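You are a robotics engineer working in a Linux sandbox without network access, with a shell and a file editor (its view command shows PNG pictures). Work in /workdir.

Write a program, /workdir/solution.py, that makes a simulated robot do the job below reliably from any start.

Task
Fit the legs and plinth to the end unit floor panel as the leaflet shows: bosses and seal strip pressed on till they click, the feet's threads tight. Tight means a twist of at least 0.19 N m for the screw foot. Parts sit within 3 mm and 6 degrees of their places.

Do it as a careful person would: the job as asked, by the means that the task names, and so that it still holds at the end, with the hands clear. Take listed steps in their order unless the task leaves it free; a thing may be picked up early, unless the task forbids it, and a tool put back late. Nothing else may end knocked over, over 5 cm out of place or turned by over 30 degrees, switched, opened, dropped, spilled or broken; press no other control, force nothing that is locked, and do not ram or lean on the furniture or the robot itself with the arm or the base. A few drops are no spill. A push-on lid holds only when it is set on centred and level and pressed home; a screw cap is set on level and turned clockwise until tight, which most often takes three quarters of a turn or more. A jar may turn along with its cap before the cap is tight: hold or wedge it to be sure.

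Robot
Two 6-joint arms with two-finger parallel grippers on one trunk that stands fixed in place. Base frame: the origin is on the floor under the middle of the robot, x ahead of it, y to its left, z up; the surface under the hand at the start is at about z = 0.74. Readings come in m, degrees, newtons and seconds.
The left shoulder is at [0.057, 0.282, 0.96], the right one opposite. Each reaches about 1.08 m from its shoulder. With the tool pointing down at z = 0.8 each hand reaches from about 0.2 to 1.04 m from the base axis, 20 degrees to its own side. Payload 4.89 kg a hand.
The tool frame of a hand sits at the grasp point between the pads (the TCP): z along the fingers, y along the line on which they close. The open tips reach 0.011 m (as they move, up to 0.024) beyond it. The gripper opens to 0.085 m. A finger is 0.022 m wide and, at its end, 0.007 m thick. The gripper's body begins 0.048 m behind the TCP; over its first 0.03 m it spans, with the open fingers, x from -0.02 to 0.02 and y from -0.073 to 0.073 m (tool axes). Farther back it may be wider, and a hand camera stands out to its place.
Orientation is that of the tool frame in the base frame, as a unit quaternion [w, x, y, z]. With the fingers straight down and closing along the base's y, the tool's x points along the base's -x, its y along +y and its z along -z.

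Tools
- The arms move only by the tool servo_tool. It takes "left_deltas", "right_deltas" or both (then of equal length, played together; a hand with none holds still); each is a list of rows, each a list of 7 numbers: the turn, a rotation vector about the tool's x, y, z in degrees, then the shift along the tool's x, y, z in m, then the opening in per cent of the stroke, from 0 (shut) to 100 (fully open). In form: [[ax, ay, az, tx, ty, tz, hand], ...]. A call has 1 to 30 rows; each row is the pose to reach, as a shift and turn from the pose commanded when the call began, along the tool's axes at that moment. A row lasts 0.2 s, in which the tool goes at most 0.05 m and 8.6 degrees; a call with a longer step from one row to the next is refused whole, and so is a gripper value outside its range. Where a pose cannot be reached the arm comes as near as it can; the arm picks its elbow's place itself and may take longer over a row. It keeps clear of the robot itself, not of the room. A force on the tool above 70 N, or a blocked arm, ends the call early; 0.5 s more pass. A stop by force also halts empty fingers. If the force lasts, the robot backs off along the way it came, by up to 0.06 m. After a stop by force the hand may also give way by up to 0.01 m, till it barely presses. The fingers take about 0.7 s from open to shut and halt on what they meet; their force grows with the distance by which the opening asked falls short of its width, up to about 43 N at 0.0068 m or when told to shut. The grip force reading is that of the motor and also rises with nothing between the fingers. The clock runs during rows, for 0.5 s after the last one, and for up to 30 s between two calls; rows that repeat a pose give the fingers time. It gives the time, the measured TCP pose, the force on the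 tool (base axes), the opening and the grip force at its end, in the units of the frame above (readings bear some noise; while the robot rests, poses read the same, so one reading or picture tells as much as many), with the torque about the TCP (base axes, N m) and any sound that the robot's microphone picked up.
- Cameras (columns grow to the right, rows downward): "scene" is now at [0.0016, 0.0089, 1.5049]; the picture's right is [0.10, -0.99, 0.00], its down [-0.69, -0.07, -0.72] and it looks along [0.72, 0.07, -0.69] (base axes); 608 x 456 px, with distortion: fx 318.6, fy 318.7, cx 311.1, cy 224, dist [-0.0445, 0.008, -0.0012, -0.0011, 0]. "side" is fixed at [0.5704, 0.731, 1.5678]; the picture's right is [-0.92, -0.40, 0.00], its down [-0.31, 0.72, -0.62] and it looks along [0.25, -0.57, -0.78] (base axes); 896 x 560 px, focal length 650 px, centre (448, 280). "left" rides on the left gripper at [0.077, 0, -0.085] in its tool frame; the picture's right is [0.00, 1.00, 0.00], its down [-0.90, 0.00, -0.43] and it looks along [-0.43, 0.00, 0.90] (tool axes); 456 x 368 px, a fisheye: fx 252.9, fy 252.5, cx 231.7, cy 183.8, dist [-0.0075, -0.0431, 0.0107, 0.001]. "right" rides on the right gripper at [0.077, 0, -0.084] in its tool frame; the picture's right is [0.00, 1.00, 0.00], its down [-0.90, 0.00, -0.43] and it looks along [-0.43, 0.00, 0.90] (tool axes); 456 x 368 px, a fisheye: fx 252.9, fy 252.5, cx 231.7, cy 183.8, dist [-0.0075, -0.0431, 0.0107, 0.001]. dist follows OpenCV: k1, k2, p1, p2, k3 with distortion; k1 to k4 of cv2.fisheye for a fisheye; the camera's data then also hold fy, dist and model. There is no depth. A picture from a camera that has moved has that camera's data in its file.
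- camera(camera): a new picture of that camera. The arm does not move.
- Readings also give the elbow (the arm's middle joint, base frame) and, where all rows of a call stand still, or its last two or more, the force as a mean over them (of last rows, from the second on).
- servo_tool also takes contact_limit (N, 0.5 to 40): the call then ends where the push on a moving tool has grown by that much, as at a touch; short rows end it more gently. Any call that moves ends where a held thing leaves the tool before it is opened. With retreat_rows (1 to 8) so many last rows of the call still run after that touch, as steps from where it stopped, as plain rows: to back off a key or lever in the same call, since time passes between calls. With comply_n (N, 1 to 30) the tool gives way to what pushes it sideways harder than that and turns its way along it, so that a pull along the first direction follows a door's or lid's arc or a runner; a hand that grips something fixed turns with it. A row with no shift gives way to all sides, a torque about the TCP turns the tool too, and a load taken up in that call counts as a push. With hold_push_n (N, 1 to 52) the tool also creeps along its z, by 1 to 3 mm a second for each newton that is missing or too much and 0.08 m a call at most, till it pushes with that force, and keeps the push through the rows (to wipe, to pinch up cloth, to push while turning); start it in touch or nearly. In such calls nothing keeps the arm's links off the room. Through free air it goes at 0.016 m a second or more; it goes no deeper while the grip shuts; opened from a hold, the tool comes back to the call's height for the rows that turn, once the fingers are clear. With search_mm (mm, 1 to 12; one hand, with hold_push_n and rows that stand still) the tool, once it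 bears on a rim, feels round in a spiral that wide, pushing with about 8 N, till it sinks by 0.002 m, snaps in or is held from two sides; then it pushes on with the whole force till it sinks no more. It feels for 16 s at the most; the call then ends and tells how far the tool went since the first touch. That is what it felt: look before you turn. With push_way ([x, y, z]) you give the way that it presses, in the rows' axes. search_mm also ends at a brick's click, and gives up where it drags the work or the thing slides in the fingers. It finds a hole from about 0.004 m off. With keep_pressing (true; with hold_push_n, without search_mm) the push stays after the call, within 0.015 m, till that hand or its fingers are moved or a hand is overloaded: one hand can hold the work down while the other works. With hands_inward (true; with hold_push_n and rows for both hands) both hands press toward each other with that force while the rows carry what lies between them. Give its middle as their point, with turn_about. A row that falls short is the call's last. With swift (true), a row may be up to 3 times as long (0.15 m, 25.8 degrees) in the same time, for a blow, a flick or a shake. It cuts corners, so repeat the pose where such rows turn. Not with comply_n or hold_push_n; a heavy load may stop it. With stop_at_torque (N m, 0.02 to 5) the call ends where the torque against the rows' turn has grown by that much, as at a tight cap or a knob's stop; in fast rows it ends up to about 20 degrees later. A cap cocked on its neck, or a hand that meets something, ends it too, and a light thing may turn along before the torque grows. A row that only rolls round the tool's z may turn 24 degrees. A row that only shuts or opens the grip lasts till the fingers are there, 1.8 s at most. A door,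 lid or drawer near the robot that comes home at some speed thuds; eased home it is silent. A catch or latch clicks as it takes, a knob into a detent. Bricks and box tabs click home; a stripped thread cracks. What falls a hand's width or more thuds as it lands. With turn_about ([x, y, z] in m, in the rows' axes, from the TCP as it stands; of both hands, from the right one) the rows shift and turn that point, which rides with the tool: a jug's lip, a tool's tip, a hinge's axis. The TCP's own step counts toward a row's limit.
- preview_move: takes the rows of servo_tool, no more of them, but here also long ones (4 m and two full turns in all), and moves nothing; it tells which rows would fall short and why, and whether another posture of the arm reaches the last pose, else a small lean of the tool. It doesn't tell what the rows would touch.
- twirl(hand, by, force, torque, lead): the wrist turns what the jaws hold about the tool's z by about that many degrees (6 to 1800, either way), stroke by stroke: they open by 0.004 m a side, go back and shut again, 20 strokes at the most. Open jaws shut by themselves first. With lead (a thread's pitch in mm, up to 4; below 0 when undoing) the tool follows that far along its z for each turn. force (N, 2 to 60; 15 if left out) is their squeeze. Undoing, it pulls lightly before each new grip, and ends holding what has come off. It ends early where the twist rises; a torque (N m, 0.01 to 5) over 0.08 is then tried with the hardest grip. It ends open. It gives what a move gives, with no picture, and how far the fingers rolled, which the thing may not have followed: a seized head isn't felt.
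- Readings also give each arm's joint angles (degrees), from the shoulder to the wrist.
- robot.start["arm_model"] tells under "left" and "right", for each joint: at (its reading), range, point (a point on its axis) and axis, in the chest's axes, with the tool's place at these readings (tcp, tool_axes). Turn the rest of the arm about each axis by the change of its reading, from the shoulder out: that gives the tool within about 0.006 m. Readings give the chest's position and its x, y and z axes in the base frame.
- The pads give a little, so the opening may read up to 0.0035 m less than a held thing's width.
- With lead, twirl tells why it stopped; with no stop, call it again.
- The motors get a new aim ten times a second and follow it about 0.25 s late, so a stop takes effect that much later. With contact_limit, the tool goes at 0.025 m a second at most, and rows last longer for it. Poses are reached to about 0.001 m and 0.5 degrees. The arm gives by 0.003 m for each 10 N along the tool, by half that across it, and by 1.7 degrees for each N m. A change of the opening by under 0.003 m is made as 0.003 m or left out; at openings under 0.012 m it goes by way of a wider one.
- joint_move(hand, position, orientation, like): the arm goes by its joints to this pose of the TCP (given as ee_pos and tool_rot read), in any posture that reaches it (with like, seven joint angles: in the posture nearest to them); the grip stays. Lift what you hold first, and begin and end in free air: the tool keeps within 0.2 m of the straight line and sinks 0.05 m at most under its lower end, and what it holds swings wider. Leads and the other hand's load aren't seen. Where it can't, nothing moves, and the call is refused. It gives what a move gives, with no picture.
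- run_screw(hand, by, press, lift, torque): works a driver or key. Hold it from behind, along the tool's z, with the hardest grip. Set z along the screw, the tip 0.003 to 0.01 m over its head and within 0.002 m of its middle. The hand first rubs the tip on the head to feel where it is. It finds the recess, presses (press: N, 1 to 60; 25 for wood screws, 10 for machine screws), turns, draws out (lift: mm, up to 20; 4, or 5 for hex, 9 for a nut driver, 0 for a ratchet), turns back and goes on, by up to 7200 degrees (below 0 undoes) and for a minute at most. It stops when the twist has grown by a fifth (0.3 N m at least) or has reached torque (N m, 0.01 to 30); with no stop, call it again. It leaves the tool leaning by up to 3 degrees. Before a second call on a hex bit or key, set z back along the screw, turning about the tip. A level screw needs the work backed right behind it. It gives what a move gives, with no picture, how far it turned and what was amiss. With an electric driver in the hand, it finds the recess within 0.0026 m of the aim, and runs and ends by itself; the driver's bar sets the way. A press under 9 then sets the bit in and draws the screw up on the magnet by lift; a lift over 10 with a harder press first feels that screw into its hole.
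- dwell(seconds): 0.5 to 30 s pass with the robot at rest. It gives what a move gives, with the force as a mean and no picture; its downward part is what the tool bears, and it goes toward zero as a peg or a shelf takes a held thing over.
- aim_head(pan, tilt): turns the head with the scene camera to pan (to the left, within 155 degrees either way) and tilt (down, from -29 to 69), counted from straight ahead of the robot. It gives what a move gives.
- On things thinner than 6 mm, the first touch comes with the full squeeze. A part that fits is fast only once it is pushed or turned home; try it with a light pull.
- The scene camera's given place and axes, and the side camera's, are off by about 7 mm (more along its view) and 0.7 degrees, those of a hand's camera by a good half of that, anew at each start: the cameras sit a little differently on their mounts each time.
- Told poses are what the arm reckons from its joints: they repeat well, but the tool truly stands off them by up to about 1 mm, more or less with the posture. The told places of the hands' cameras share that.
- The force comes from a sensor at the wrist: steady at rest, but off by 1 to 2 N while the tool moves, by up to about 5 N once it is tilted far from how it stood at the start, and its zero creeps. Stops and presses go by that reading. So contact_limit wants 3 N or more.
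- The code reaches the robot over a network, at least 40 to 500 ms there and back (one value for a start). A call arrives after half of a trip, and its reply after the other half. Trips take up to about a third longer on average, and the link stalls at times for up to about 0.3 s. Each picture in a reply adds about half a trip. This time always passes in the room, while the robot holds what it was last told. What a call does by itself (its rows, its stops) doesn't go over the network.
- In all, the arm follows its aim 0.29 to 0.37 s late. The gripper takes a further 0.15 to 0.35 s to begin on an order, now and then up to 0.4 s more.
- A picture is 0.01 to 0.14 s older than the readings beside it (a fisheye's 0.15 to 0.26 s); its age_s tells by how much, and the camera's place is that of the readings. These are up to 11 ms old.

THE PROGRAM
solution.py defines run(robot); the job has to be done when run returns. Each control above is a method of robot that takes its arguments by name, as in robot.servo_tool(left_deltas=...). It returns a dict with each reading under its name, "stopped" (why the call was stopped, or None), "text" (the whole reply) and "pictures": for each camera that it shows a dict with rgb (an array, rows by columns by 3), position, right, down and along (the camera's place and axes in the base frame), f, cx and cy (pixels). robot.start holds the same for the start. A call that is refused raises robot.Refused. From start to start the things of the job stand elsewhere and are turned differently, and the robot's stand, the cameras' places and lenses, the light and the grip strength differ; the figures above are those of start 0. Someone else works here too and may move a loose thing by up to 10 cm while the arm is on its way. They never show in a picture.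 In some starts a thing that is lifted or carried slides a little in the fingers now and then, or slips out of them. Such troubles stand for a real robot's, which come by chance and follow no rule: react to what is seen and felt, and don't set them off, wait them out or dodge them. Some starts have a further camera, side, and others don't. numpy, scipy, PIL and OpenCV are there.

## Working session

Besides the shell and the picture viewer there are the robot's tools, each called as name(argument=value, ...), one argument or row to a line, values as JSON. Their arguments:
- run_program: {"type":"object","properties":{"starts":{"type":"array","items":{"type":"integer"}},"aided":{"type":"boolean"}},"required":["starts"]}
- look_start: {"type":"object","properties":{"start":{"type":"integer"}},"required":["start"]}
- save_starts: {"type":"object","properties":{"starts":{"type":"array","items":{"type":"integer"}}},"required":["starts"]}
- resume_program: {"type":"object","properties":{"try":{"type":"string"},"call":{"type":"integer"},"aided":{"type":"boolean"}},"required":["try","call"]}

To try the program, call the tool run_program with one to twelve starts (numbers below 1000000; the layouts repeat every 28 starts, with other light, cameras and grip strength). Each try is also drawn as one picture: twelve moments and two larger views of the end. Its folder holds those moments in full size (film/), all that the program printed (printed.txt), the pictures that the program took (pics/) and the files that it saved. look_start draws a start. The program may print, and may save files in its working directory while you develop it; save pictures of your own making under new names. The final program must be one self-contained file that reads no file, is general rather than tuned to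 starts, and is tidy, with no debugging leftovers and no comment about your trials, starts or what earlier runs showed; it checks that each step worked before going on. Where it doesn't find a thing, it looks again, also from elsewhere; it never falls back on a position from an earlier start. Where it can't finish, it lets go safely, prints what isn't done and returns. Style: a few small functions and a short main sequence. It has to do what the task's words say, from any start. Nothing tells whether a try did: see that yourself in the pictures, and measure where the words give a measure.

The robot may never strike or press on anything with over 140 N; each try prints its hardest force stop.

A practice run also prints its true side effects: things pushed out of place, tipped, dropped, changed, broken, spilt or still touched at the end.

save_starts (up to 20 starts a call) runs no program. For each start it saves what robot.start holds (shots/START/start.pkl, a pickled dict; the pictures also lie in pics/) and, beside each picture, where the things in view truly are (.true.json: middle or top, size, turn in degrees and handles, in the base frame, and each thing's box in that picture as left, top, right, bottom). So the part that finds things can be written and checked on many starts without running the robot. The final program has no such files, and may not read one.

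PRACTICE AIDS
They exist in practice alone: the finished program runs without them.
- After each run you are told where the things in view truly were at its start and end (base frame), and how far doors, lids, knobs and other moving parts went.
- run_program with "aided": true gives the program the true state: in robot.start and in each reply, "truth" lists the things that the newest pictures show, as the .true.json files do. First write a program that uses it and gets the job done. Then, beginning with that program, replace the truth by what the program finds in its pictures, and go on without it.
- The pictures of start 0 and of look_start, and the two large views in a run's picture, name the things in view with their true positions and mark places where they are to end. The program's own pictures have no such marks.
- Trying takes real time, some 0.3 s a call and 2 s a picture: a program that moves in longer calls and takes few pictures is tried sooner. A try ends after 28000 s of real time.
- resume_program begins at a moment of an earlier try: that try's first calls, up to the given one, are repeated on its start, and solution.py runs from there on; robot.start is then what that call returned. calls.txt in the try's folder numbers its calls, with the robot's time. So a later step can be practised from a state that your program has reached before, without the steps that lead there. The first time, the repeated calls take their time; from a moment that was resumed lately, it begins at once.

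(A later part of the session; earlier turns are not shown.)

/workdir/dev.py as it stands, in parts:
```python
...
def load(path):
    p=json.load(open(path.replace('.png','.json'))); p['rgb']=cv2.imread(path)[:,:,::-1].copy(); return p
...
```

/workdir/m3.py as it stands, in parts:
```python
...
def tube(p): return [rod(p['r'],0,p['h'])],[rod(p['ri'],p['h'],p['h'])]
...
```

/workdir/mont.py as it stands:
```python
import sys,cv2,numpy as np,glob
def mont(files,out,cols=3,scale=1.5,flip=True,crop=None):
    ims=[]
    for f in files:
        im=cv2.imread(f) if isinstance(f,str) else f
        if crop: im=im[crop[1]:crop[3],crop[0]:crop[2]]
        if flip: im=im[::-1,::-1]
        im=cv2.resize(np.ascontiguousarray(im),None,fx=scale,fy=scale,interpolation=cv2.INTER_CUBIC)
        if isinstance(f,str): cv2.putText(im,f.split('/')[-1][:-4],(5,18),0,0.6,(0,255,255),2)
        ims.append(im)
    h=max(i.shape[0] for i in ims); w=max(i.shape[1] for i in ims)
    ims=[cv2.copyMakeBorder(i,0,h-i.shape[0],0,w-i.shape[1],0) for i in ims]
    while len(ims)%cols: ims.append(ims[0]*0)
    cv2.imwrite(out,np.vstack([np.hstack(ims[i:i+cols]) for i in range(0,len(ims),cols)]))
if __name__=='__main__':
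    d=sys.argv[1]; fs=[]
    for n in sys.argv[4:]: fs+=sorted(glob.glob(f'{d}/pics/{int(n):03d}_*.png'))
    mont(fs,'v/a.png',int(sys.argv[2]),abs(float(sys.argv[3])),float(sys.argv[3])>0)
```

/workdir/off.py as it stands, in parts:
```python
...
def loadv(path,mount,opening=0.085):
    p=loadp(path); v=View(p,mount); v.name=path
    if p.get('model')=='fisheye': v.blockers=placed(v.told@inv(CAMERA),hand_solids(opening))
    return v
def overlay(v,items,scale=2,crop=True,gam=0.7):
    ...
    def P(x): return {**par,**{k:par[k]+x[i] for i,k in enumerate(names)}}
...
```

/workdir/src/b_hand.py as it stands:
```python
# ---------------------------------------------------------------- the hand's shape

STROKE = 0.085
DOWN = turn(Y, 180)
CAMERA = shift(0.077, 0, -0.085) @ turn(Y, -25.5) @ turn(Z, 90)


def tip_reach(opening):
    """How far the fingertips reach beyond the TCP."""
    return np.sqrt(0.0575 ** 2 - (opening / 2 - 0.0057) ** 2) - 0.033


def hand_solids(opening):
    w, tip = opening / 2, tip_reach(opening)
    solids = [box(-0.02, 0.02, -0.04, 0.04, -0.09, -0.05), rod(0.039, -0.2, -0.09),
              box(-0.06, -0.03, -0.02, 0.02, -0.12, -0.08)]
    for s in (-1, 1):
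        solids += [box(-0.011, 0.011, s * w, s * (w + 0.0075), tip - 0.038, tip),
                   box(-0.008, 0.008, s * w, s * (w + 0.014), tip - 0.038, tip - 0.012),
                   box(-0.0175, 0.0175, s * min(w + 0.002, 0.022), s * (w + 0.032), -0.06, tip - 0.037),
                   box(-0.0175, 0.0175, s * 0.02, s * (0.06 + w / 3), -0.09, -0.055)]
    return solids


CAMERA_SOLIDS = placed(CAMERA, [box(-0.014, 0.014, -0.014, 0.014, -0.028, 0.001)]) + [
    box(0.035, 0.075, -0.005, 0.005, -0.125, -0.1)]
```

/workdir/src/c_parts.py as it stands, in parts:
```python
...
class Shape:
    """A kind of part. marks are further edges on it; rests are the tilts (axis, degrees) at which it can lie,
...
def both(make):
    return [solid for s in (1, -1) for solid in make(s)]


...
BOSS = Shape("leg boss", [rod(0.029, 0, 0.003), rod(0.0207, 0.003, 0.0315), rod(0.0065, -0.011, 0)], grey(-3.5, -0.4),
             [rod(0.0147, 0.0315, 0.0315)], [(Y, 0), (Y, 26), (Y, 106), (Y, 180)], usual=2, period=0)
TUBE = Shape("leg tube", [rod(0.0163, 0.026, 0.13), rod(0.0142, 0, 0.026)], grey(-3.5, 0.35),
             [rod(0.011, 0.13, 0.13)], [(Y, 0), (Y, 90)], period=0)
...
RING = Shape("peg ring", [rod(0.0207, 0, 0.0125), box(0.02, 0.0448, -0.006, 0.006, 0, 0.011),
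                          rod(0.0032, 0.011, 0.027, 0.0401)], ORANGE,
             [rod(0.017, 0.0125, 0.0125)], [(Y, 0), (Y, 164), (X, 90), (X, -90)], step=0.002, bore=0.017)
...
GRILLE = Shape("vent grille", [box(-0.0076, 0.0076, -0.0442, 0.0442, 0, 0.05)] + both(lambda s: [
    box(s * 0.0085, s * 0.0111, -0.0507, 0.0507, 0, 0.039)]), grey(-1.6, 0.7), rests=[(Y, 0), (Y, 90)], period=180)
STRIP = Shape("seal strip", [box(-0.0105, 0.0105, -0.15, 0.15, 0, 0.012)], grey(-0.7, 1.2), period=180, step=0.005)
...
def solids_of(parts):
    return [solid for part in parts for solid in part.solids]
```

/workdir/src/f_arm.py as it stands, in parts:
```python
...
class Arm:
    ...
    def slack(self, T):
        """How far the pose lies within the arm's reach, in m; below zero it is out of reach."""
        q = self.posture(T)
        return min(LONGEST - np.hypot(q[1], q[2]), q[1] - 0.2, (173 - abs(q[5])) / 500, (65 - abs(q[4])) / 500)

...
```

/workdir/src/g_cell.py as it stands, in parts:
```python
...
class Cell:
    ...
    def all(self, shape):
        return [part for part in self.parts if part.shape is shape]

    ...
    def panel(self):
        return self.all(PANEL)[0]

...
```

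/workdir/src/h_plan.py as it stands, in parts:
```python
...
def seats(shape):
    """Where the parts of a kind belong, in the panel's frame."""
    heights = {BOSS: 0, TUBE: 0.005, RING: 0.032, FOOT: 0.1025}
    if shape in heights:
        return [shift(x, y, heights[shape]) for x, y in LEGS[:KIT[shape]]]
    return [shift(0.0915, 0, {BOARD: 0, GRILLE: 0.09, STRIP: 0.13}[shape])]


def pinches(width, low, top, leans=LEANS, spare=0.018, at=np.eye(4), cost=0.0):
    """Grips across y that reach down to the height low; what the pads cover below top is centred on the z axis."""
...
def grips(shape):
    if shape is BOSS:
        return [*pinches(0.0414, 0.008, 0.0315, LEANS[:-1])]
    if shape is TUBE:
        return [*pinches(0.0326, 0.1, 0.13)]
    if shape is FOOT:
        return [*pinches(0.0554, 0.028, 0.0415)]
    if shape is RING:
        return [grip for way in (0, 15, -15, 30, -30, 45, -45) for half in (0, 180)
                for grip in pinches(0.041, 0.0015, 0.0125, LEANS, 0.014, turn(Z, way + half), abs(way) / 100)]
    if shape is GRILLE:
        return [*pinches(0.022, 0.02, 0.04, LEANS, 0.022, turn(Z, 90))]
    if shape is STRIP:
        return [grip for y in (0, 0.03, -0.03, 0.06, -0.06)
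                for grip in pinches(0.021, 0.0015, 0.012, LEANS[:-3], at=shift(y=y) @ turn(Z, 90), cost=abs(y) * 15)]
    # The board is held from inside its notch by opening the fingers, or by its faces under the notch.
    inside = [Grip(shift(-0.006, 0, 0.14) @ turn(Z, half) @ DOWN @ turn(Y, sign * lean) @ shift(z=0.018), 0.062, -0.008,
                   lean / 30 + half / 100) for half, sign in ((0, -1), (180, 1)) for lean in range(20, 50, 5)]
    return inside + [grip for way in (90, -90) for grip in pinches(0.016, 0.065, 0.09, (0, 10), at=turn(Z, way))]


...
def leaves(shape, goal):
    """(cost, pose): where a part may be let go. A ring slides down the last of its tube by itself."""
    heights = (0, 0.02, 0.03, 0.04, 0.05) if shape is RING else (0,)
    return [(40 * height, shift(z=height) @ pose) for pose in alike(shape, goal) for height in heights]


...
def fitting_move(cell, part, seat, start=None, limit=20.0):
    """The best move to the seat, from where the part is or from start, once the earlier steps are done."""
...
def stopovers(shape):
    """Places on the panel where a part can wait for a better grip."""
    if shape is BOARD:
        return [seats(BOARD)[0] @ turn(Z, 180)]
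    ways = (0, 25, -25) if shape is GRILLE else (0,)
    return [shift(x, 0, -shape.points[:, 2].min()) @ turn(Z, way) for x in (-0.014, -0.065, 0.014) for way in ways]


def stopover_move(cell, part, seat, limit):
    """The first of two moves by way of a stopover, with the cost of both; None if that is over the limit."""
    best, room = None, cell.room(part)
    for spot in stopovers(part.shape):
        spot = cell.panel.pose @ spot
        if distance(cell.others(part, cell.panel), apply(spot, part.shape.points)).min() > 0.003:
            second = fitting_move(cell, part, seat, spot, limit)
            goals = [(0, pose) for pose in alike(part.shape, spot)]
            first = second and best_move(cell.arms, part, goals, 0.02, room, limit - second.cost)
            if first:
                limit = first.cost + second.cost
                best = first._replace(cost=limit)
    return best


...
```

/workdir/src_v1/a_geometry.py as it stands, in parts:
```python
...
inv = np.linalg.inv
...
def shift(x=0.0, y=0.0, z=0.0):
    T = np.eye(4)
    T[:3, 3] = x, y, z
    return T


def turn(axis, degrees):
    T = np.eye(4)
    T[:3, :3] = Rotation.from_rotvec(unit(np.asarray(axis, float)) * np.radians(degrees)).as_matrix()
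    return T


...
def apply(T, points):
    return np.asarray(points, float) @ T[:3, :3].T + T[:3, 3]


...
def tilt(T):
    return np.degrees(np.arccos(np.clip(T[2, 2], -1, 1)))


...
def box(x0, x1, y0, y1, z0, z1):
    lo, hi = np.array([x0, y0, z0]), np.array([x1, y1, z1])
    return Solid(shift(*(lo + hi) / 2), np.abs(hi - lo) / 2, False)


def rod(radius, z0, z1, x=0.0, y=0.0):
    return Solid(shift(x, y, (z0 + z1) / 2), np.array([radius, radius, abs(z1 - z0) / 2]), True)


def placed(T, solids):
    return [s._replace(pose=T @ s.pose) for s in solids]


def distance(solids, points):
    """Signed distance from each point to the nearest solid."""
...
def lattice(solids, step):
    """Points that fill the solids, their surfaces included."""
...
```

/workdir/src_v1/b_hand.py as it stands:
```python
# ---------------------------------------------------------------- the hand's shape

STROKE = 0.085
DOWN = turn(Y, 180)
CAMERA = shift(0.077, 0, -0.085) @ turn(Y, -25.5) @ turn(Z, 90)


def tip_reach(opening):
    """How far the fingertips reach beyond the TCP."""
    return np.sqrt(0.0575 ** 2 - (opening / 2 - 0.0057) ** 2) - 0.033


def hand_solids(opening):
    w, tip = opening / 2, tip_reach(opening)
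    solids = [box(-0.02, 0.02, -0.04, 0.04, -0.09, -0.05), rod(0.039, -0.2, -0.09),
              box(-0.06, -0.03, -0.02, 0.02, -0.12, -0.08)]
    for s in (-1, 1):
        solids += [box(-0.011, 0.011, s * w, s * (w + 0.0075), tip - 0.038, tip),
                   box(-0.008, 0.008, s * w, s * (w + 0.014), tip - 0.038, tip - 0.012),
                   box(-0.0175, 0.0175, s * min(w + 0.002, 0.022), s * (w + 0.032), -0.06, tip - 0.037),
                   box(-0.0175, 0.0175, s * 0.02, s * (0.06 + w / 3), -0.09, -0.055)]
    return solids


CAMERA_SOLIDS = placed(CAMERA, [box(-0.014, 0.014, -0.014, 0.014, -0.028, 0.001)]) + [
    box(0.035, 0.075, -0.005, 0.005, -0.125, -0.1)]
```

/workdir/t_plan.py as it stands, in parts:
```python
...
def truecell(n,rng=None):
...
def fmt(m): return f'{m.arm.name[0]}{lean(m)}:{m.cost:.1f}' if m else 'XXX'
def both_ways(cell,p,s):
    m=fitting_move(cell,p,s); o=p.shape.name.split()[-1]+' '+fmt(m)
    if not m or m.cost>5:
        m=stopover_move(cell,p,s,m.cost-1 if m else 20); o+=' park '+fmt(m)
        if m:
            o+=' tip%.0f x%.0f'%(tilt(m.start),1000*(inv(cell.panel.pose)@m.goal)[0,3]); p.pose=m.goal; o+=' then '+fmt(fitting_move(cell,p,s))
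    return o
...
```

```bash
cd /workdir; export OMP_NUM_THREADS=1; grep -v "still there\|found" runs/014_start2/printed.txt | cut -c1-200 | head -30; ls runs/014_start2; python3 - <<'EOF'
import glob
from mont import mont
fs=sorted(glob.glob('runs/014_start2/pics/*.png'))[-8:]
mont([fs[i] for i in (1,2,3,5,6,7)],'v/a.png',3,1.4,True)
EOF
```

```text
[-0.32  1.77  0.07 -0.61  0.06  0.31]
[-0.8   2.62  9.64  0.19  0.28 -0.33]
k1 reach vent grille left cost 4.4 score 0.73 moved [-0.6567 -0.3548  0.0251  0.0002 -0.0005 -0.138 ] at [0.9684 0.0689 0.7397]
    #147 331s servo_tool {'contact_limit': 8}  
  width 0.0221 off [ 0.4968 -0.4494 -0.9991] [0.1 0.  2.6]
  k2 held 0.69 [-1.0811  0.7104  0.2456  0.386   0.9448 -0.1791]
    #154 344s servo_tool {'contact_limit': 4}  
  parked at -1.36 [-0.7  0.2  2.6]
k3 reach peg ring right cost 3.3 score 0.00 moved [ 0.55  0.5  -0.    0.   -0.    2.66] at [ 0.668  -0.2584  0.7396]
TROUBLE the peg ring is not where it was
k4 reach peg ring right cost 3.8 score 0.70 moved [-2.38 -0.48 -0.04 -0.   -0.    0.66] at [ 0.6716 -0.3274  0.7398]
    #203 458s servo_tool {'contact_limit': 8}  
  width 0.0403 off [-0.0803  0.5722 -0.7872] [-0.1  0.3  0.8]
  k5 held 0.71 [-1.54  0.78  1.81 -0.62  1.41 -2.82]
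  assembly 0.81 [ 0.82  1.38 -0.31 -0.01 -0.04  0.06]
   above [  0.18   0.03 110.47] F [ 0.4  0.1 -0.7] w 0.0403
    #211 477s servo_tool {'contact_limit': 5} stopped in row 2 (right hand): TOUCH 
   down [ 0.68  0.33 99.87] F [-0.2 -0.3  0.6] w 0.0403
    #212 494s servo_tool {'hold_push_n': 6, 'push_way': [0.19, 0.0, 0.98], 'search_mm': 4}  the right tool went since the first touch: [-0.0002, 0.0005, -0.0001]
   search [-0.03  0.92 99.6 ] F [ 0.3 -0.6  4.7] w 0.0403
    #213 496s servo_tool {'contact_limit': 5} stopped in row 1 (right hand): TOUCH 
   down [-0.06  0.81 99.77] F [ 0.3 -0.3  1.9] w 0.0403
      true plinth peg ring [0.844, 0.055, 0.907] yaw -91.0 tilt 1
  after k6 0.4222 [ 0.22  1.04  1.58 -0.28  0.09 -2.08]
      true plinth peg ring [0.844, 0.054, 0.907] yaw -90.0 tilt 0
k7 reach peg ring right cost 5.2 score 0.77 moved [-0.7247 -0.2165 -0.0642 -0.0016  0.0008  0.4658] at [ 0.7328 -0.4342  0.7396]
    #225 516s servo_tool {'contact_limit': 8}  
  width 0.0401 off [0.165  0.5942 0.1411] [0.1 0.4 0.6]
  k8 held 0.73 [-0.3323  1.0377  0.991  -0.6984 -0.6351 -0.6688]
  assembly 0.69 [-1.0746 -0.2976 -0.3574  0.0221 -0.0514  0.0459]
calls.txt
film
film.png
k001_hover.pkl
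k002_held.pkl
k003_hover.pkl
k004_hover.pkl
k005_held.pkl
k006_after.pkl
k007_hover.pkl
k008_held.pkl
k009_after.pkl
pics
printed.txt
solution.py
```

View /workdir/v/a.png

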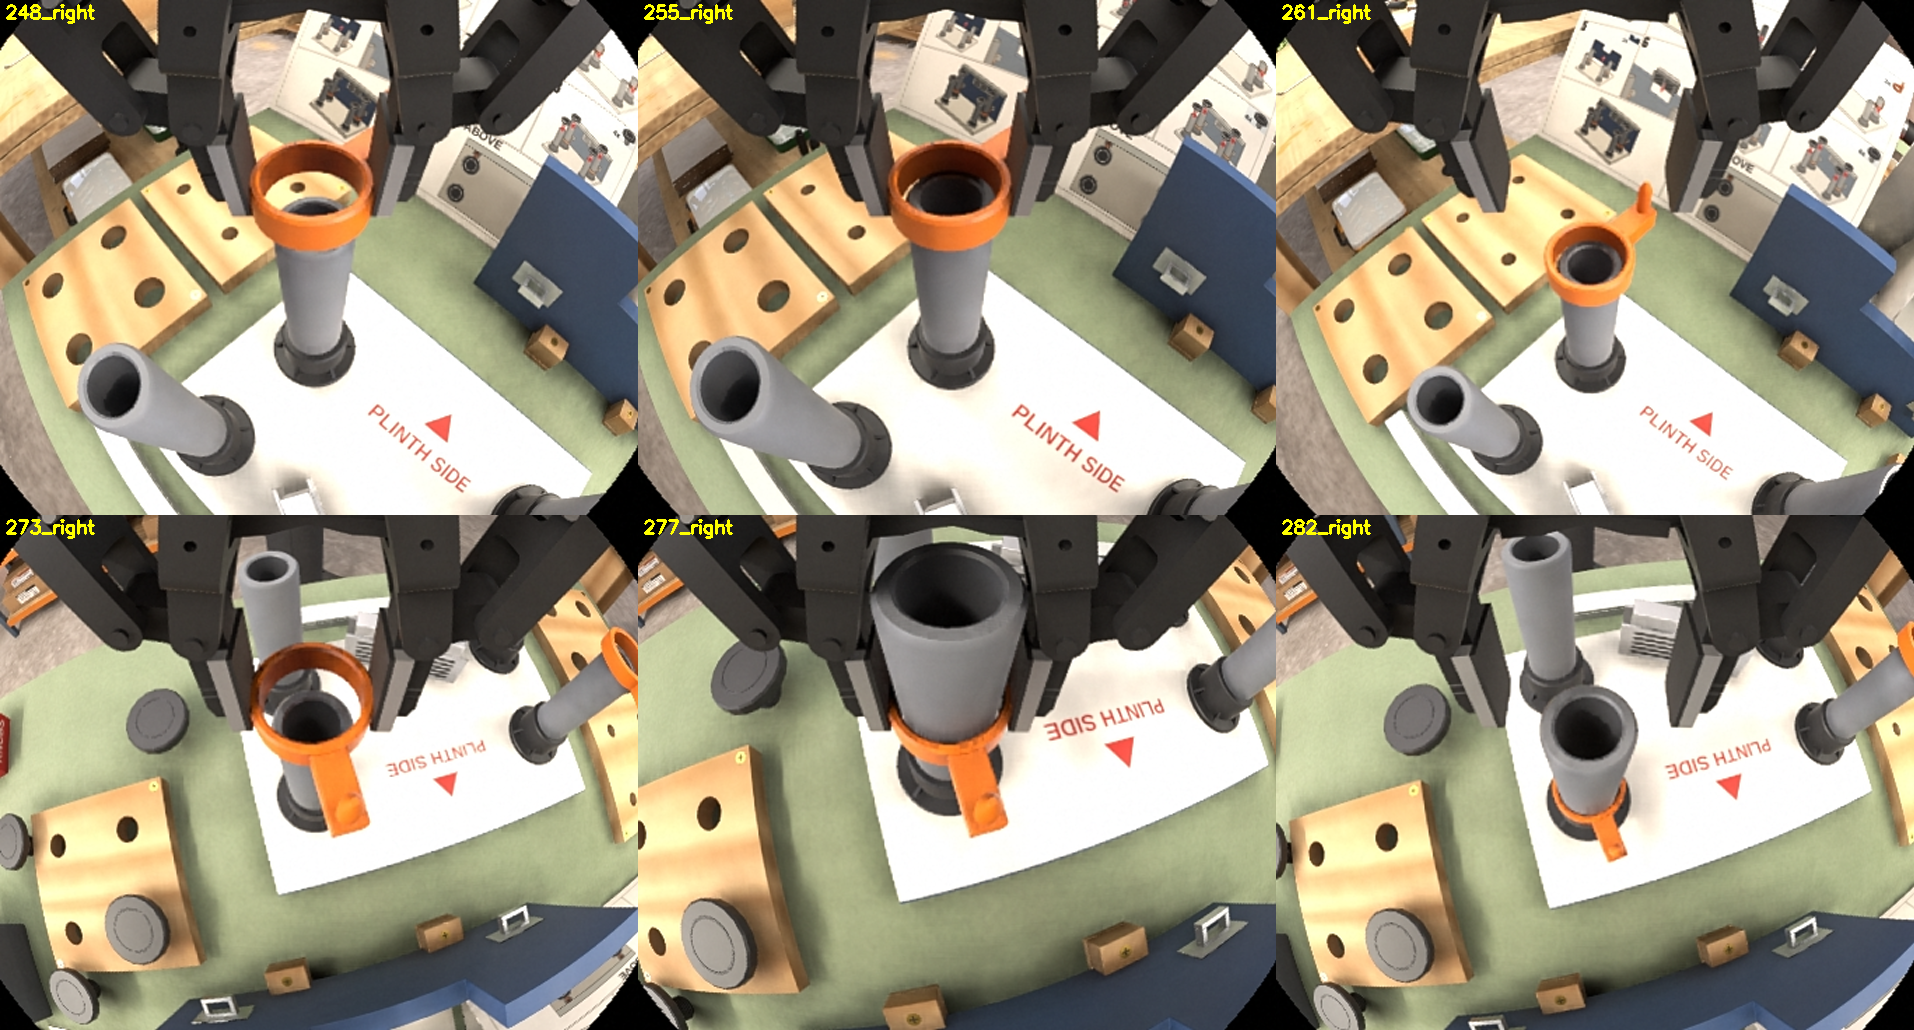

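```bash
cd /workdir; export OMP_NUM_THREADS=1; python3 - <<'EOF'
p='/workdir/src/h_plan.py'; s=open(p).read()
a=s.index("    if shape is RING:\n        return [grip for way"); b=s.index("    if shape is GRILLE:\n        return [*pinches")
s=s[:a]+'''    if shape is RING:
        # Well leant, so that the tube passes the palm; with the camera on top, which then looks down the tube.
        leans = (25, 30, 35, 40, 50)
        ends = [grip for way in (90, -90) for grip in pinches(0.0655, 0.0015, 0.011, leans, 0.014, shift(0.012) @ turn(Z, way))]
        return ends + [grip for way in (0, 20, -20, 40, -40) for half in (0, 180)
                       for grip in pinches(0.041, 0.0015, 0.0125, leans, 0.014, turn(Z, way + half), 0.5)]
'''+s[b:]
s=s.replace("heights = (0, 0.02, 0.03, 0.04, 0.05) if","heights = (0, 0.01, 0.02, 0.03, 0.04) if").replace("40 * height","300 * height")
open(p,'w').write(s)
EOF
cat > t_x.py <<'EOF'
from t_plan import *
for n in map(int,sys.argv[1:]):
    cell=truecell(n); out=[]; t0=time.time(); P=cell.panel.pose
    for sh in (BOSS,TUBE):
        for p,s in zip(cell.all(sh),seats(sh)): p.pose=P@s; p.fitted=True
    for s in seats(RING):
        best=None; loose=[p for p in cell.all(RING) if not p.fitted]
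        for p in loose: best=fitting_move(cell,p,s,limit=best.cost if best else 20) or best
        o=fmt(best)
        if not best or best.cost>6:
            alt=None
            for p in loose: alt=stopover_move(cell,p,s,alt.cost if alt else 20) or alt
            o+=' park '+fmt(alt)
            if alt: alt.part.pose=alt.goal; best=fitting_move(cell,alt.part,s); o+=' then '+fmt(best)
        if best: o+=' w%.0f h%.0f'%(best.grip.width*1000,1000*(best.goal-P@s)[2,3])
        p=best.part if best else p; p.pose=P@s; p.fitted=True; out.append(o)
    print(n,' | '.join(out),round(time.time()-t0),flush=True)
EOF
(python3 t_x.py $(seq 0 2 27) > /tmp/p0.txt 2>&1 & python3 t_x.py $(seq 1 2 27) > /tmp/p1.txt 2>&1; wait); sort -n /tmp/p0.txt /tmp/p1.txt
```

```text
0 r40:4.4 w41 h0 | r40:4.5 w41 h0 3
1 r25:12.9 park r25:17.4 then l25:14.0 w41 h30 | r25:12.9 park r25:18.3 then r25:14.4 w41 h30 14
2 r25:12.5 park r25:17.8 then r25:14.4 w41 h30 | r25:12.6 park r25:17.9 then r25:14.4 w41 h30 14
3 l25:12.6 park r25:17.4 then l25:14.0 w41 h30 | r25:12.6 park l25:17.9 then l25:14.4 w41 h30 15
4 l25:12.9 park r25:17.7 then l25:14.1 w41 h30 | r25:12.7 park l25:18.2 then l25:14.4 w41 h30 16
5 r25:13.0 park r25:17.8 then l25:14.4 w41 h30 | r25:12.6 park r25:18.0 then r25:14.4 w41 h30 15
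6 l25:13.0 park r25:17.9 then l25:14.3 w41 h30 | r25:12.9 park r25:18.1 then r25:14.4 w41 h30 14
7 r40:4.6 w41 h0 | l25:14.3 park XXX w41 h30 4
8 l25:12.7 park r25:18.1 then l25:14.5 w41 h30 | l25:12.8 park l25:18.1 then l25:14.5 w41 h30 16
9 l25:12.8 park r25:17.9 then l25:14.5 w41 h30 | r25:12.9 park l25:17.9 then r25:14.4 w41 h30 16
10 l25:12.8 park l25:17.8 then l25:14.5 w41 h30 | r25:14.3 park r25:18.0 then l25:14.4 w41 h30 15
11 l25:12.8 park l25:18.1 then l25:14.5 w41 h30 | r25:12.8 park r25:18.1 then r25:14.4 w41 h30 15
12 XXX park r25:18.1 then l25:14.5 w41 h30 | XXX park l25:18.5 then l25:14.5 w41 h30 13
13 l25:12.6 park l25:17.6 then l25:14.4 w41 h30 | r25:12.7 park r25:18.0 then r25:14.4 w41 h30 16
14 r25:12.7 park r25:17.6 then r25:14.4 w41 h30 | r25:14.9 park r25:19.2 then r25:14.4 w41 h30 13
15 r25:13.3 park r25:17.8 then l25:14.4 w41 h30 | r25:12.9 park r25:18.1 then r25:14.4 w41 h30 13
16 r25:13.3 park r25:18.2 then l25:14.4 w41 h30 | r25:12.9 park r25:18.3 then r25:14.4 w41 h30 13
17 r25:12.8 park r25:17.9 then l25:14.4 w41 h30 | r25:12.8 park l25:18.1 then r25:14.4 w41 h30 13
18 l25:12.8 park r25:18.0 then l25:14.4 w41 h30 | r25:12.7 park r25:18.0 then r25:14.4 w41 h30 15
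19 l25:12.8 park l25:17.6 then l25:14.2 w41 h30 | r25:12.7 park r25:18.6 then l25:14.4 w41 h30 14
20 r25:12.9 park r25:17.9 then l25:14.4 w41 h30 | r25:12.7 park r25:18.0 then r25:14.4 w41 h30 13
21 l25:12.7 park r25:17.8 then l25:14.5 w41 h30 | r25:12.6 park l25:18.1 then r25:14.4 w41 h30 13
22 r40:4.2 w41 h0 | r40:4.1 w41 h0 3
23 l25:13.0 park r25:17.9 then l25:14.4 w41 h30 | r25:12.6 park l25:17.9 then r25:14.4 w41 h30 13
24 l25:12.8 park r25:18.1 then l25:14.4 w41 h30 | r25:12.7 park r25:18.1 then r25:14.4 w41 h30 13
25 r25:12.7 park r25:17.4 then l25:14.0 w41 h30 | r25:12.6 park r25:18.0 then r25:14.4 w41 h30 16
26 l25:13.0 park l25:17.9 then l25:14.4 w41 h30 | r25:12.9 park r25:18.2 then l25:14.4 w41 h30 13
27 l25:12.9 park l25:17.8 then l25:14.3 w41 h30 | r25:12.6 park r25:17.9 then r25:14.4 w41 h30 13
```

```bash
cd /workdir; export OMP_NUM_THREADS=1; cat > t_y.py <<'EOF'
from off import *
st=pickle.load(open('runs/007_start2/state_142.pkl','rb')); M=st['arms'][1][0]
def link(o,pz=-0.0635):
    a=np.degrees(np.arcsin((o/2-0.0057)/0.0575))
    return both(lambda s: placed(shift(0,s*0.0127,pz)@turn(X,-s*a),[box(-.0175,.0175,-.006,.006,0,.0575)]))+[box(-.02,.02,-.04,.04,-.09,-.05)]+both(lambda s:[box(-0.011, 0.011, s*o/2, s*(o/2+0.0075), tip_reach(o) - 0.038, tip_reach(o))])
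ims=[]
for f,o in (('runs/014_start2/pics/'+sorted(x for x in __import__('os').listdir('runs/014_start2/pics') if x.endswith('right.png'))[-9],.085),('runs/014_start2/pics/261_right.png',.055)):
    v=loadv(f,M,o); v.blockers=[]; tool=v.told@inv(CAMERA); im=overlay(v,[(Shape('h',link(o),None,step=.001),tool)],2,False,0.45); ims.append(im[330:])
mont(ims,'v/a.png',1,1.5,True)
EOF
python3 t_y.py
```

```text
(no output)
```

View /workdir/v/a.png

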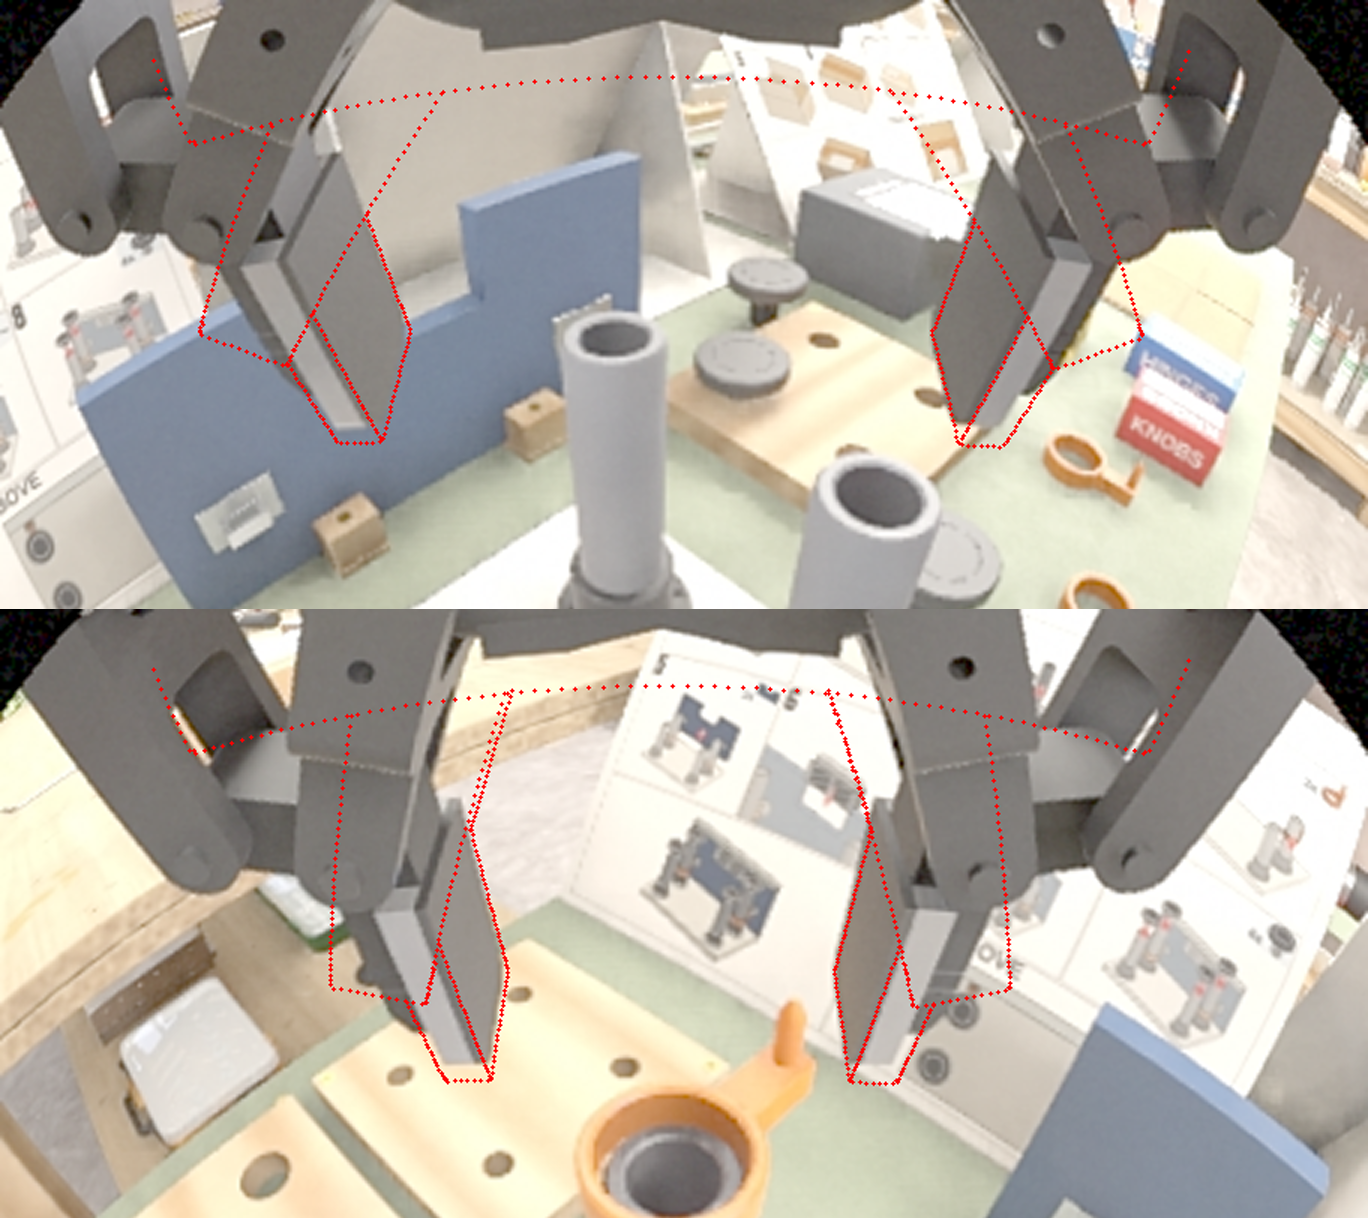

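```bash
cd /workdir; export OMP_NUM_THREADS=1; python3 - <<'EOF'
p='/workdir/src/b_hand.py'; s=open(p).read()
a=s.index("def hand_solids"); b=s.index("CAMERA_SOLIDS")
s=s[:a]+'''def hand_solids(opening):
    w, tip = opening / 2, tip_reach(opening)
    spread = np.degrees(np.arcsin((w - 0.0057) / 0.0575))
    solids = [box(-0.031, 0.031, -0.04, 0.04, -0.09, -0.065), rod(0.039, -0.2, -0.09),
              box(-0.06, -0.03, -0.02, 0.02, -0.12, -0.08)]
    for s in (-1, 1):
        solids += [box(-0.011, 0.011, s * w, s * (w + 0.0075), tip - 0.038, tip),
                   box(-0.008, 0.008, s * w, s * (w + 0.014), tip - 0.038, tip - 0.012),
                   box(-0.0175, 0.0175, s * (w + 0.002), s * (w + 0.032), -0.06, tip - 0.037),
                   box(-0.0175, 0.0175, s * 0.02, s * (0.06 + w / 3), -0.09, -0.055)]
        solids += placed(shift(0, s * 0.013, -0.083) @ turn(X, -s * spread), [box(-0.0195, 0.0195, -0.006, 0.006, 0, 0.062)])
    return solids


'''+s[b:]
open(p,'w').write(s)
EOF
cat > t_y.py <<'EOF'
from t_plan import *
np.set_printoptions(suppress=True,precision=3,linewidth=200)
cell=truecell(2); P=cell.panel.pose
for sh in (BOSS,TUBE):
    for p,s in zip(cell.all(sh),seats(sh)): p.pose=P@s; p.fitted=True
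O=solids_of([p for p in cell.parts if p.fitted])
for s in seats(RING):
  for g in grips(RING)[:10]:
    T=P@s@g.pose; o=g.width+g.spare
    print(round(tilt(T@DOWN)),T[:3,2],[round(a.slack(T),3) for a in cell.arms],[round(a.slack(shift(z=.115)@T),3) for a in cell.arms],[round(1000*distance(O,apply(T,lattice([x],.004))).min()) for x in hand_solids(o)+CAMERA_SOLIDS])
EOF
python3 t_y.py
```

```text
25 [-0.    -0.423 -0.906] [np.float64(0.081), np.float64(-0.064)] [np.float64(0.072), np.float64(-0.083)] [-10, 11, 48, 32, 35, 37, 17, 11, 10, 11, 13, -3, -2, 28, 25]
30 [-0.    -0.5   -0.866] [np.float64(0.071), np.float64(-0.076)] [np.float64(0.071), np.float64(-0.095)] [-7, 14, 53, 32, 35, 37, 19, 17, 10, 11, 13, 1, 3, 29, 25]
35 [-0.    -0.574 -0.819] [np.float64(0.06), np.float64(-0.089)] [np.float64(0.06), np.float64(-0.107)] [0, 17, 58, 32, 35, 38, 22, 23, 9, 11, 14, 6, 8, 30, 27]
40 [-0.    -0.643 -0.766] [np.float64(0.05), np.float64(-0.102)] [np.float64(0.05), np.float64(-0.119)] [6, 21, 62, 32, 35, 38, 25, 27, 9, 11, 14, 11, 12, 29, 31]
50 [-0.    -0.766 -0.643] [np.float64(0.03), np.float64(-0.128)] [np.float64(0.03), np.float64(-0.142)] [19, 34, 69, 31, 35, 39, 32, 35, 9, 11, 16, 21, 18, 30, 39]
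25 [-0.     0.423 -0.906] [np.float64(-0.001), np.float64(0.05)] [np.float64(-0.021), np.float64(0.033)] [-10, 11, 48, 10, 11, 13, -3, -2, 32, 35, 37, 17, 11, 28, 25]
30 [-0.     0.5   -0.866] [np.float64(-0.011), np.float64(0.059)] [np.float64(-0.031), np.float64(0.043)] [-7, 14, 53, 10, 11, 13, 1, 3, 32, 35, 37, 19, 17, 29, 25]
35 [-0.     0.574 -0.819] [np.float64(-0.022), np.float64(0.062)] [np.float64(-0.041), np.float64(0.053)] [0, 17, 58, 9, 11, 14, 6, 8, 32, 35, 38, 22, 23, 30, 27]
40 [-0.     0.643 -0.766] [np.float64(-0.033), np.float64(0.052)] [np.float64(-0.05), np.float64(0.052)] [6, 21, 62, 9, 11, 14, 11, 12, 32, 35, 38, 25, 27, 29, 31]
50 [-0.     0.766 -0.643] [np.float64(-0.056), np.float64(0.032)] [np.float64(-0.07), np.float64(0.032)] [19, 21, 58, 9, 11, 16, 21, 18, 31, 35, 39, 32, 35, 30, 39]
25 [-0.    -0.423 -0.906] [np.float64(0.002), np.float64(0.047)] [np.float64(-0.013), np.float64(0.026)] [-10, 11, 48, 32, 35, 37, 17, 11, 10, 11, 13, -3, -2, 28, 25]
30 [-0.    -0.5   -0.866] [np.float64(0.012), np.float64(0.039)] [np.float64(-0.002), np.float64(0.019)] [-7, 14, 53, 32, 35, 37, 19, 17, 10, 11, 13, 1, 3, 29, 25]
35 [-0.    -0.574 -0.819] [np.float64(0.021), np.float64(0.03)] [np.float64(0.009), np.float64(0.011)] [0, 17, 58, 32, 35, 38, 22, 23, 9, 11, 14, 6, 8, 30, 27]
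40 [-0.    -0.643 -0.766] [np.float64(0.029), np.float64(0.022)] [np.float64(0.019), np.float64(0.004)] [6, 21, 62, 32, 35, 38, 25, 27, 9, 11, 14, 11, 12, 29, 31]
50 [-0.    -0.766 -0.643] [np.float64(0.036), np.float64(0.003)] [np.float64(0.036), np.float64(-0.012)] [19, 21, 58, 31, 35, 39, 32, 35, 9, 11, 16, 21, 18, 30, 39]
25 [-0.     0.423 -0.906] [np.float64(-0.127), np.float64(0.08)] [np.float64(-0.146), np.float64(0.08)] [-10, 11, 48, 10, 11, 13, -3, -2, 32, 35, 37, 17, 11, 28, 25]
30 [-0.     0.5   -0.866] [np.float64(-0.141), np.float64(0.07)] [np.float64(-0.159), np.float64(0.07)] [-7, 14, 53, 10, 11, 13, 1, 3, 32, 35, 37, 19, 17, 29, 25]
35 [-0.     0.574 -0.819] [np.float64(-0.156), np.float64(0.06)] [np.float64(-0.173), np.float64(0.06)] [0, 17, 58, 9, 11, 14, 6, 8, 32, 35, 38, 22, 23, 30, 27]
40 [-0.     0.643 -0.766] [np.float64(-0.17), np.float64(0.05)] [np.float64(-0.186), np.float64(0.05)] [6, 21, 62, 9, 11, 14, 11, 12, 32, 35, 38, 25, 27, 29, 31]
50 [-0.     0.766 -0.643] [np.float64(-0.198), np.float64(0.03)] [np.float64(-0.212), np.float64(0.03)] [19, 34, 69, 9, 11, 16, 21, 18, 31, 35, 39, 32, 35, 30, 39]
```

```bash
cd /workdir; export OMP_NUM_THREADS=1; sed -i 's/leans = (25, 30, 35, 40, 50)/leans = (40, 45, 50)/; s/heights = (0, 0.01, 0.02, 0.03, 0.04) if/heights = (0,) if/' src/h_plan.py; sed -i 's/best.cost>6/best.cost>8/' t_x.py
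(python3 t_x.py $(seq 0 2 27) > /tmp/p0.txt 2>&1 & python3 t_x.py $(seq 1 2 27) > /tmp/p1.txt 2>&1; wait); sort -n /tmp/p0.txt /tmp/p1.txt
```

```text
0 r45:3.5 w66 h0 | r40:4.0 w41 h0 1
1 r45:4.5 w66 h0 | XXX park XXX 2
2 r45:3.9 w66 h0 | XXX park XXX 2
3 l40:3.9 w66 h0 | l40:4.3 w66 h0 1
4 l40:3.7 w66 h0 | l45:3.9 w66 h0 1
5 r40:4.0 w66 h0 | l40:4.2 w66 h0 1
6 l40:4.0 w66 h0 | r40:4.1 w66 h0 1
7 r40:4.1 w66 h0 | XXX park XXX 2
8 l45:3.9 w66 h0 | r45:3.9 w66 h0 1
9 r40:3.9 w66 h0 | r45:4.4 w66 h0 1
10 l45:5.7 w66 h0 | r40:5.4 w66 h0 1
11 r40:4.2 w66 h0 | r45:4.0 w66 h0 1
12 XXX park XXX | XXX park XXX 4
13 l45:3.9 w66 h0 | r45:4.0 w66 h0 1
14 r40:3.6 w66 h0 | r45:3.8 w66 h0 1
15 r40:4.0 w66 h0 | XXX park XXX 2
16 r40:4.2 w66 h0 | r45:3.8 w66 h0 1
17 l45:3.9 w66 h0 | XXX park XXX 2
18 r40:3.7 w66 h0 | l45:4.0 w66 h0 1
19 l45:3.8 w66 h0 | l45:3.9 w66 h0 1
20 l45:4.5 w66 h0 | r45:4.4 w66 h0 1
21 l45:3.9 w66 h0 | r45:3.9 w66 h0 1
22 r40:3.7 w41 h0 | r40:3.7 w41 h0 1
23 XXX park XXX | XXX park XXX 4
24 r40:3.6 w66 h0 | r40:4.1 w66 h0 1
25 r45:4.1 w66 h0 | r45:3.9 w66 h0 1
26 l45:3.9 w66 h0 | XXX park XXX 2
27 r40:4.0 w66 h0 | XXX park XXX 2
```

```bash
cd /workdir; export OMP_NUM_THREADS=1; python3 - <<'EOF'
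p='/workdir/src/h_plan.py'; s=open(p).read()
a=s.index("        leans = (40, 45, 50)"); b=s.index("    if shape is GRILLE:\n        return [*pinches")
s=s[:a]+'''        ends = [grip for way in (90, -90)
                for grip in pinches(0.0655, 0.0015, 0.011, (40, 45, 50), 0.014, shift(0.012) @ turn(Z, way))]
        return ends + [grip for way in (0, 30, -30) for half in (0, 180)
                       for grip in pinches(0.041, 0.0015, 0.0125, (0, -20, 20, 45), 0.014, turn(Z, way + half), 0.5)]
'''+s[b:]
a=s.index("    ways = (0, 25, -25) if"); b=s.index("def stopover_move")
s=s[:a]+'''    ways = {GRILLE: (0, 25, -25), RING: (90, -90, 60, -60, 120, -120)}.get(shape, (0,))
    return [shift(x, 0, -shape.points[:, 2].min()) @ turn(Z, way) for x in (-0.014, -0.065, 0.014, 0.06) for way in ways]


'''+s[b:]
open(p,'w').write(s)
p='/workdir/t_x.py'; s=open(p).read()
s=s.replace("    for sh in (BOSS,TUBE):\n        for p,s in zip(cell.all(sh),seats(sh)): p.pose=P@s; p.fitted=True\n","    for sh in (BOSS,TUBE):\n        if sh is TUBE: print(n,[both_ways(cell,cell.all(x)[0],seats(x)[0]) for x in (STRIP,GRILLE)],end=' ')\n        for p,s in zip(cell.all(sh),seats(sh)): p.pose=P@s; p.fitted=True\n")
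s=s.replace("if alt: alt.part","if alt: o+=' x%.0f'%(1000*(inv(P)@alt.goal)[0,3]); alt.part")
open(p,'w').write(s)
EOF
(python3 t_x.py $(seq 0 2 27) > /tmp/p0.txt 2>&1 & python3 t_x.py $(seq 1 2 27) > /tmp/p1.txt 2>&1; wait); sort -n /tmp/p0.txt /tmp/p1.txt | grep -E "\] .*park|XXX park XXX"
```

```text
1 ['strip l-20:1.2', 'grille l-20:4.3'] 1 r45:4.5 w66 h0 | XXX park r0:7.5 x-65 then r40:5.4 w66 h0 18
2 ['strip r-20:1.3', 'grille XXX park l0:4.4 tip20 x-65 then r-20:0.9'] 2 r45:3.9 w66 h0 | XXX park XXX 16
7 ['strip XXX park l0:4.9 tip0 x-14 then l0:2.4', 'grille l-20:1.0'] 7 r40:4.1 w66 h0 | XXX park r40:10.9 x60 then l45:5.3 w66 h0 10
12 ['strip l-10:1.0', 'grille XXX park l-10:0.7 tip0 x-65 then l-10:0.4'] 12 XXX park XXX | XXX park XXX 20
15 ['strip r-20:1.4', 'grille XXX park l-20:3.5 tip10 x-65 then r-20:1.0'] 15 r40:4.0 w66 h0 | XXX park XXX 15
17 ['strip l-20:1.5', 'grille XXX park l-20:3.4 tip10 x-65 then l-20:1.1'] 17 l45:3.9 w66 h0 | XXX park XXX 15
22 ['strip XXX park l0:4.3 tip0 x-14 then l0:2.4', 'grille XXX park XXX'] 22 r45:3.8 w66 h0 | r45:3.8 w66 h0 12
23 ['strip l-20:1.2', 'grille XXX park r-10:6.0 tip20 x-65 then l-20:0.8'] 23 XXX park XXX | XXX park XXX 30
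26 ['strip l-20:1.3', 'grille l-30:1.8'] 26 l45:3.9 w66 h0 | XXX park r0:7.6 x-65 then l40:5.4 w66 h0 17
27 ['strip l-20:1.2', 'grille XXX park l-10:1.0 tip0 x-65 then l-20:0.7'] 27 r40:4.0 w66 h0 | XXX park XXX 12
```

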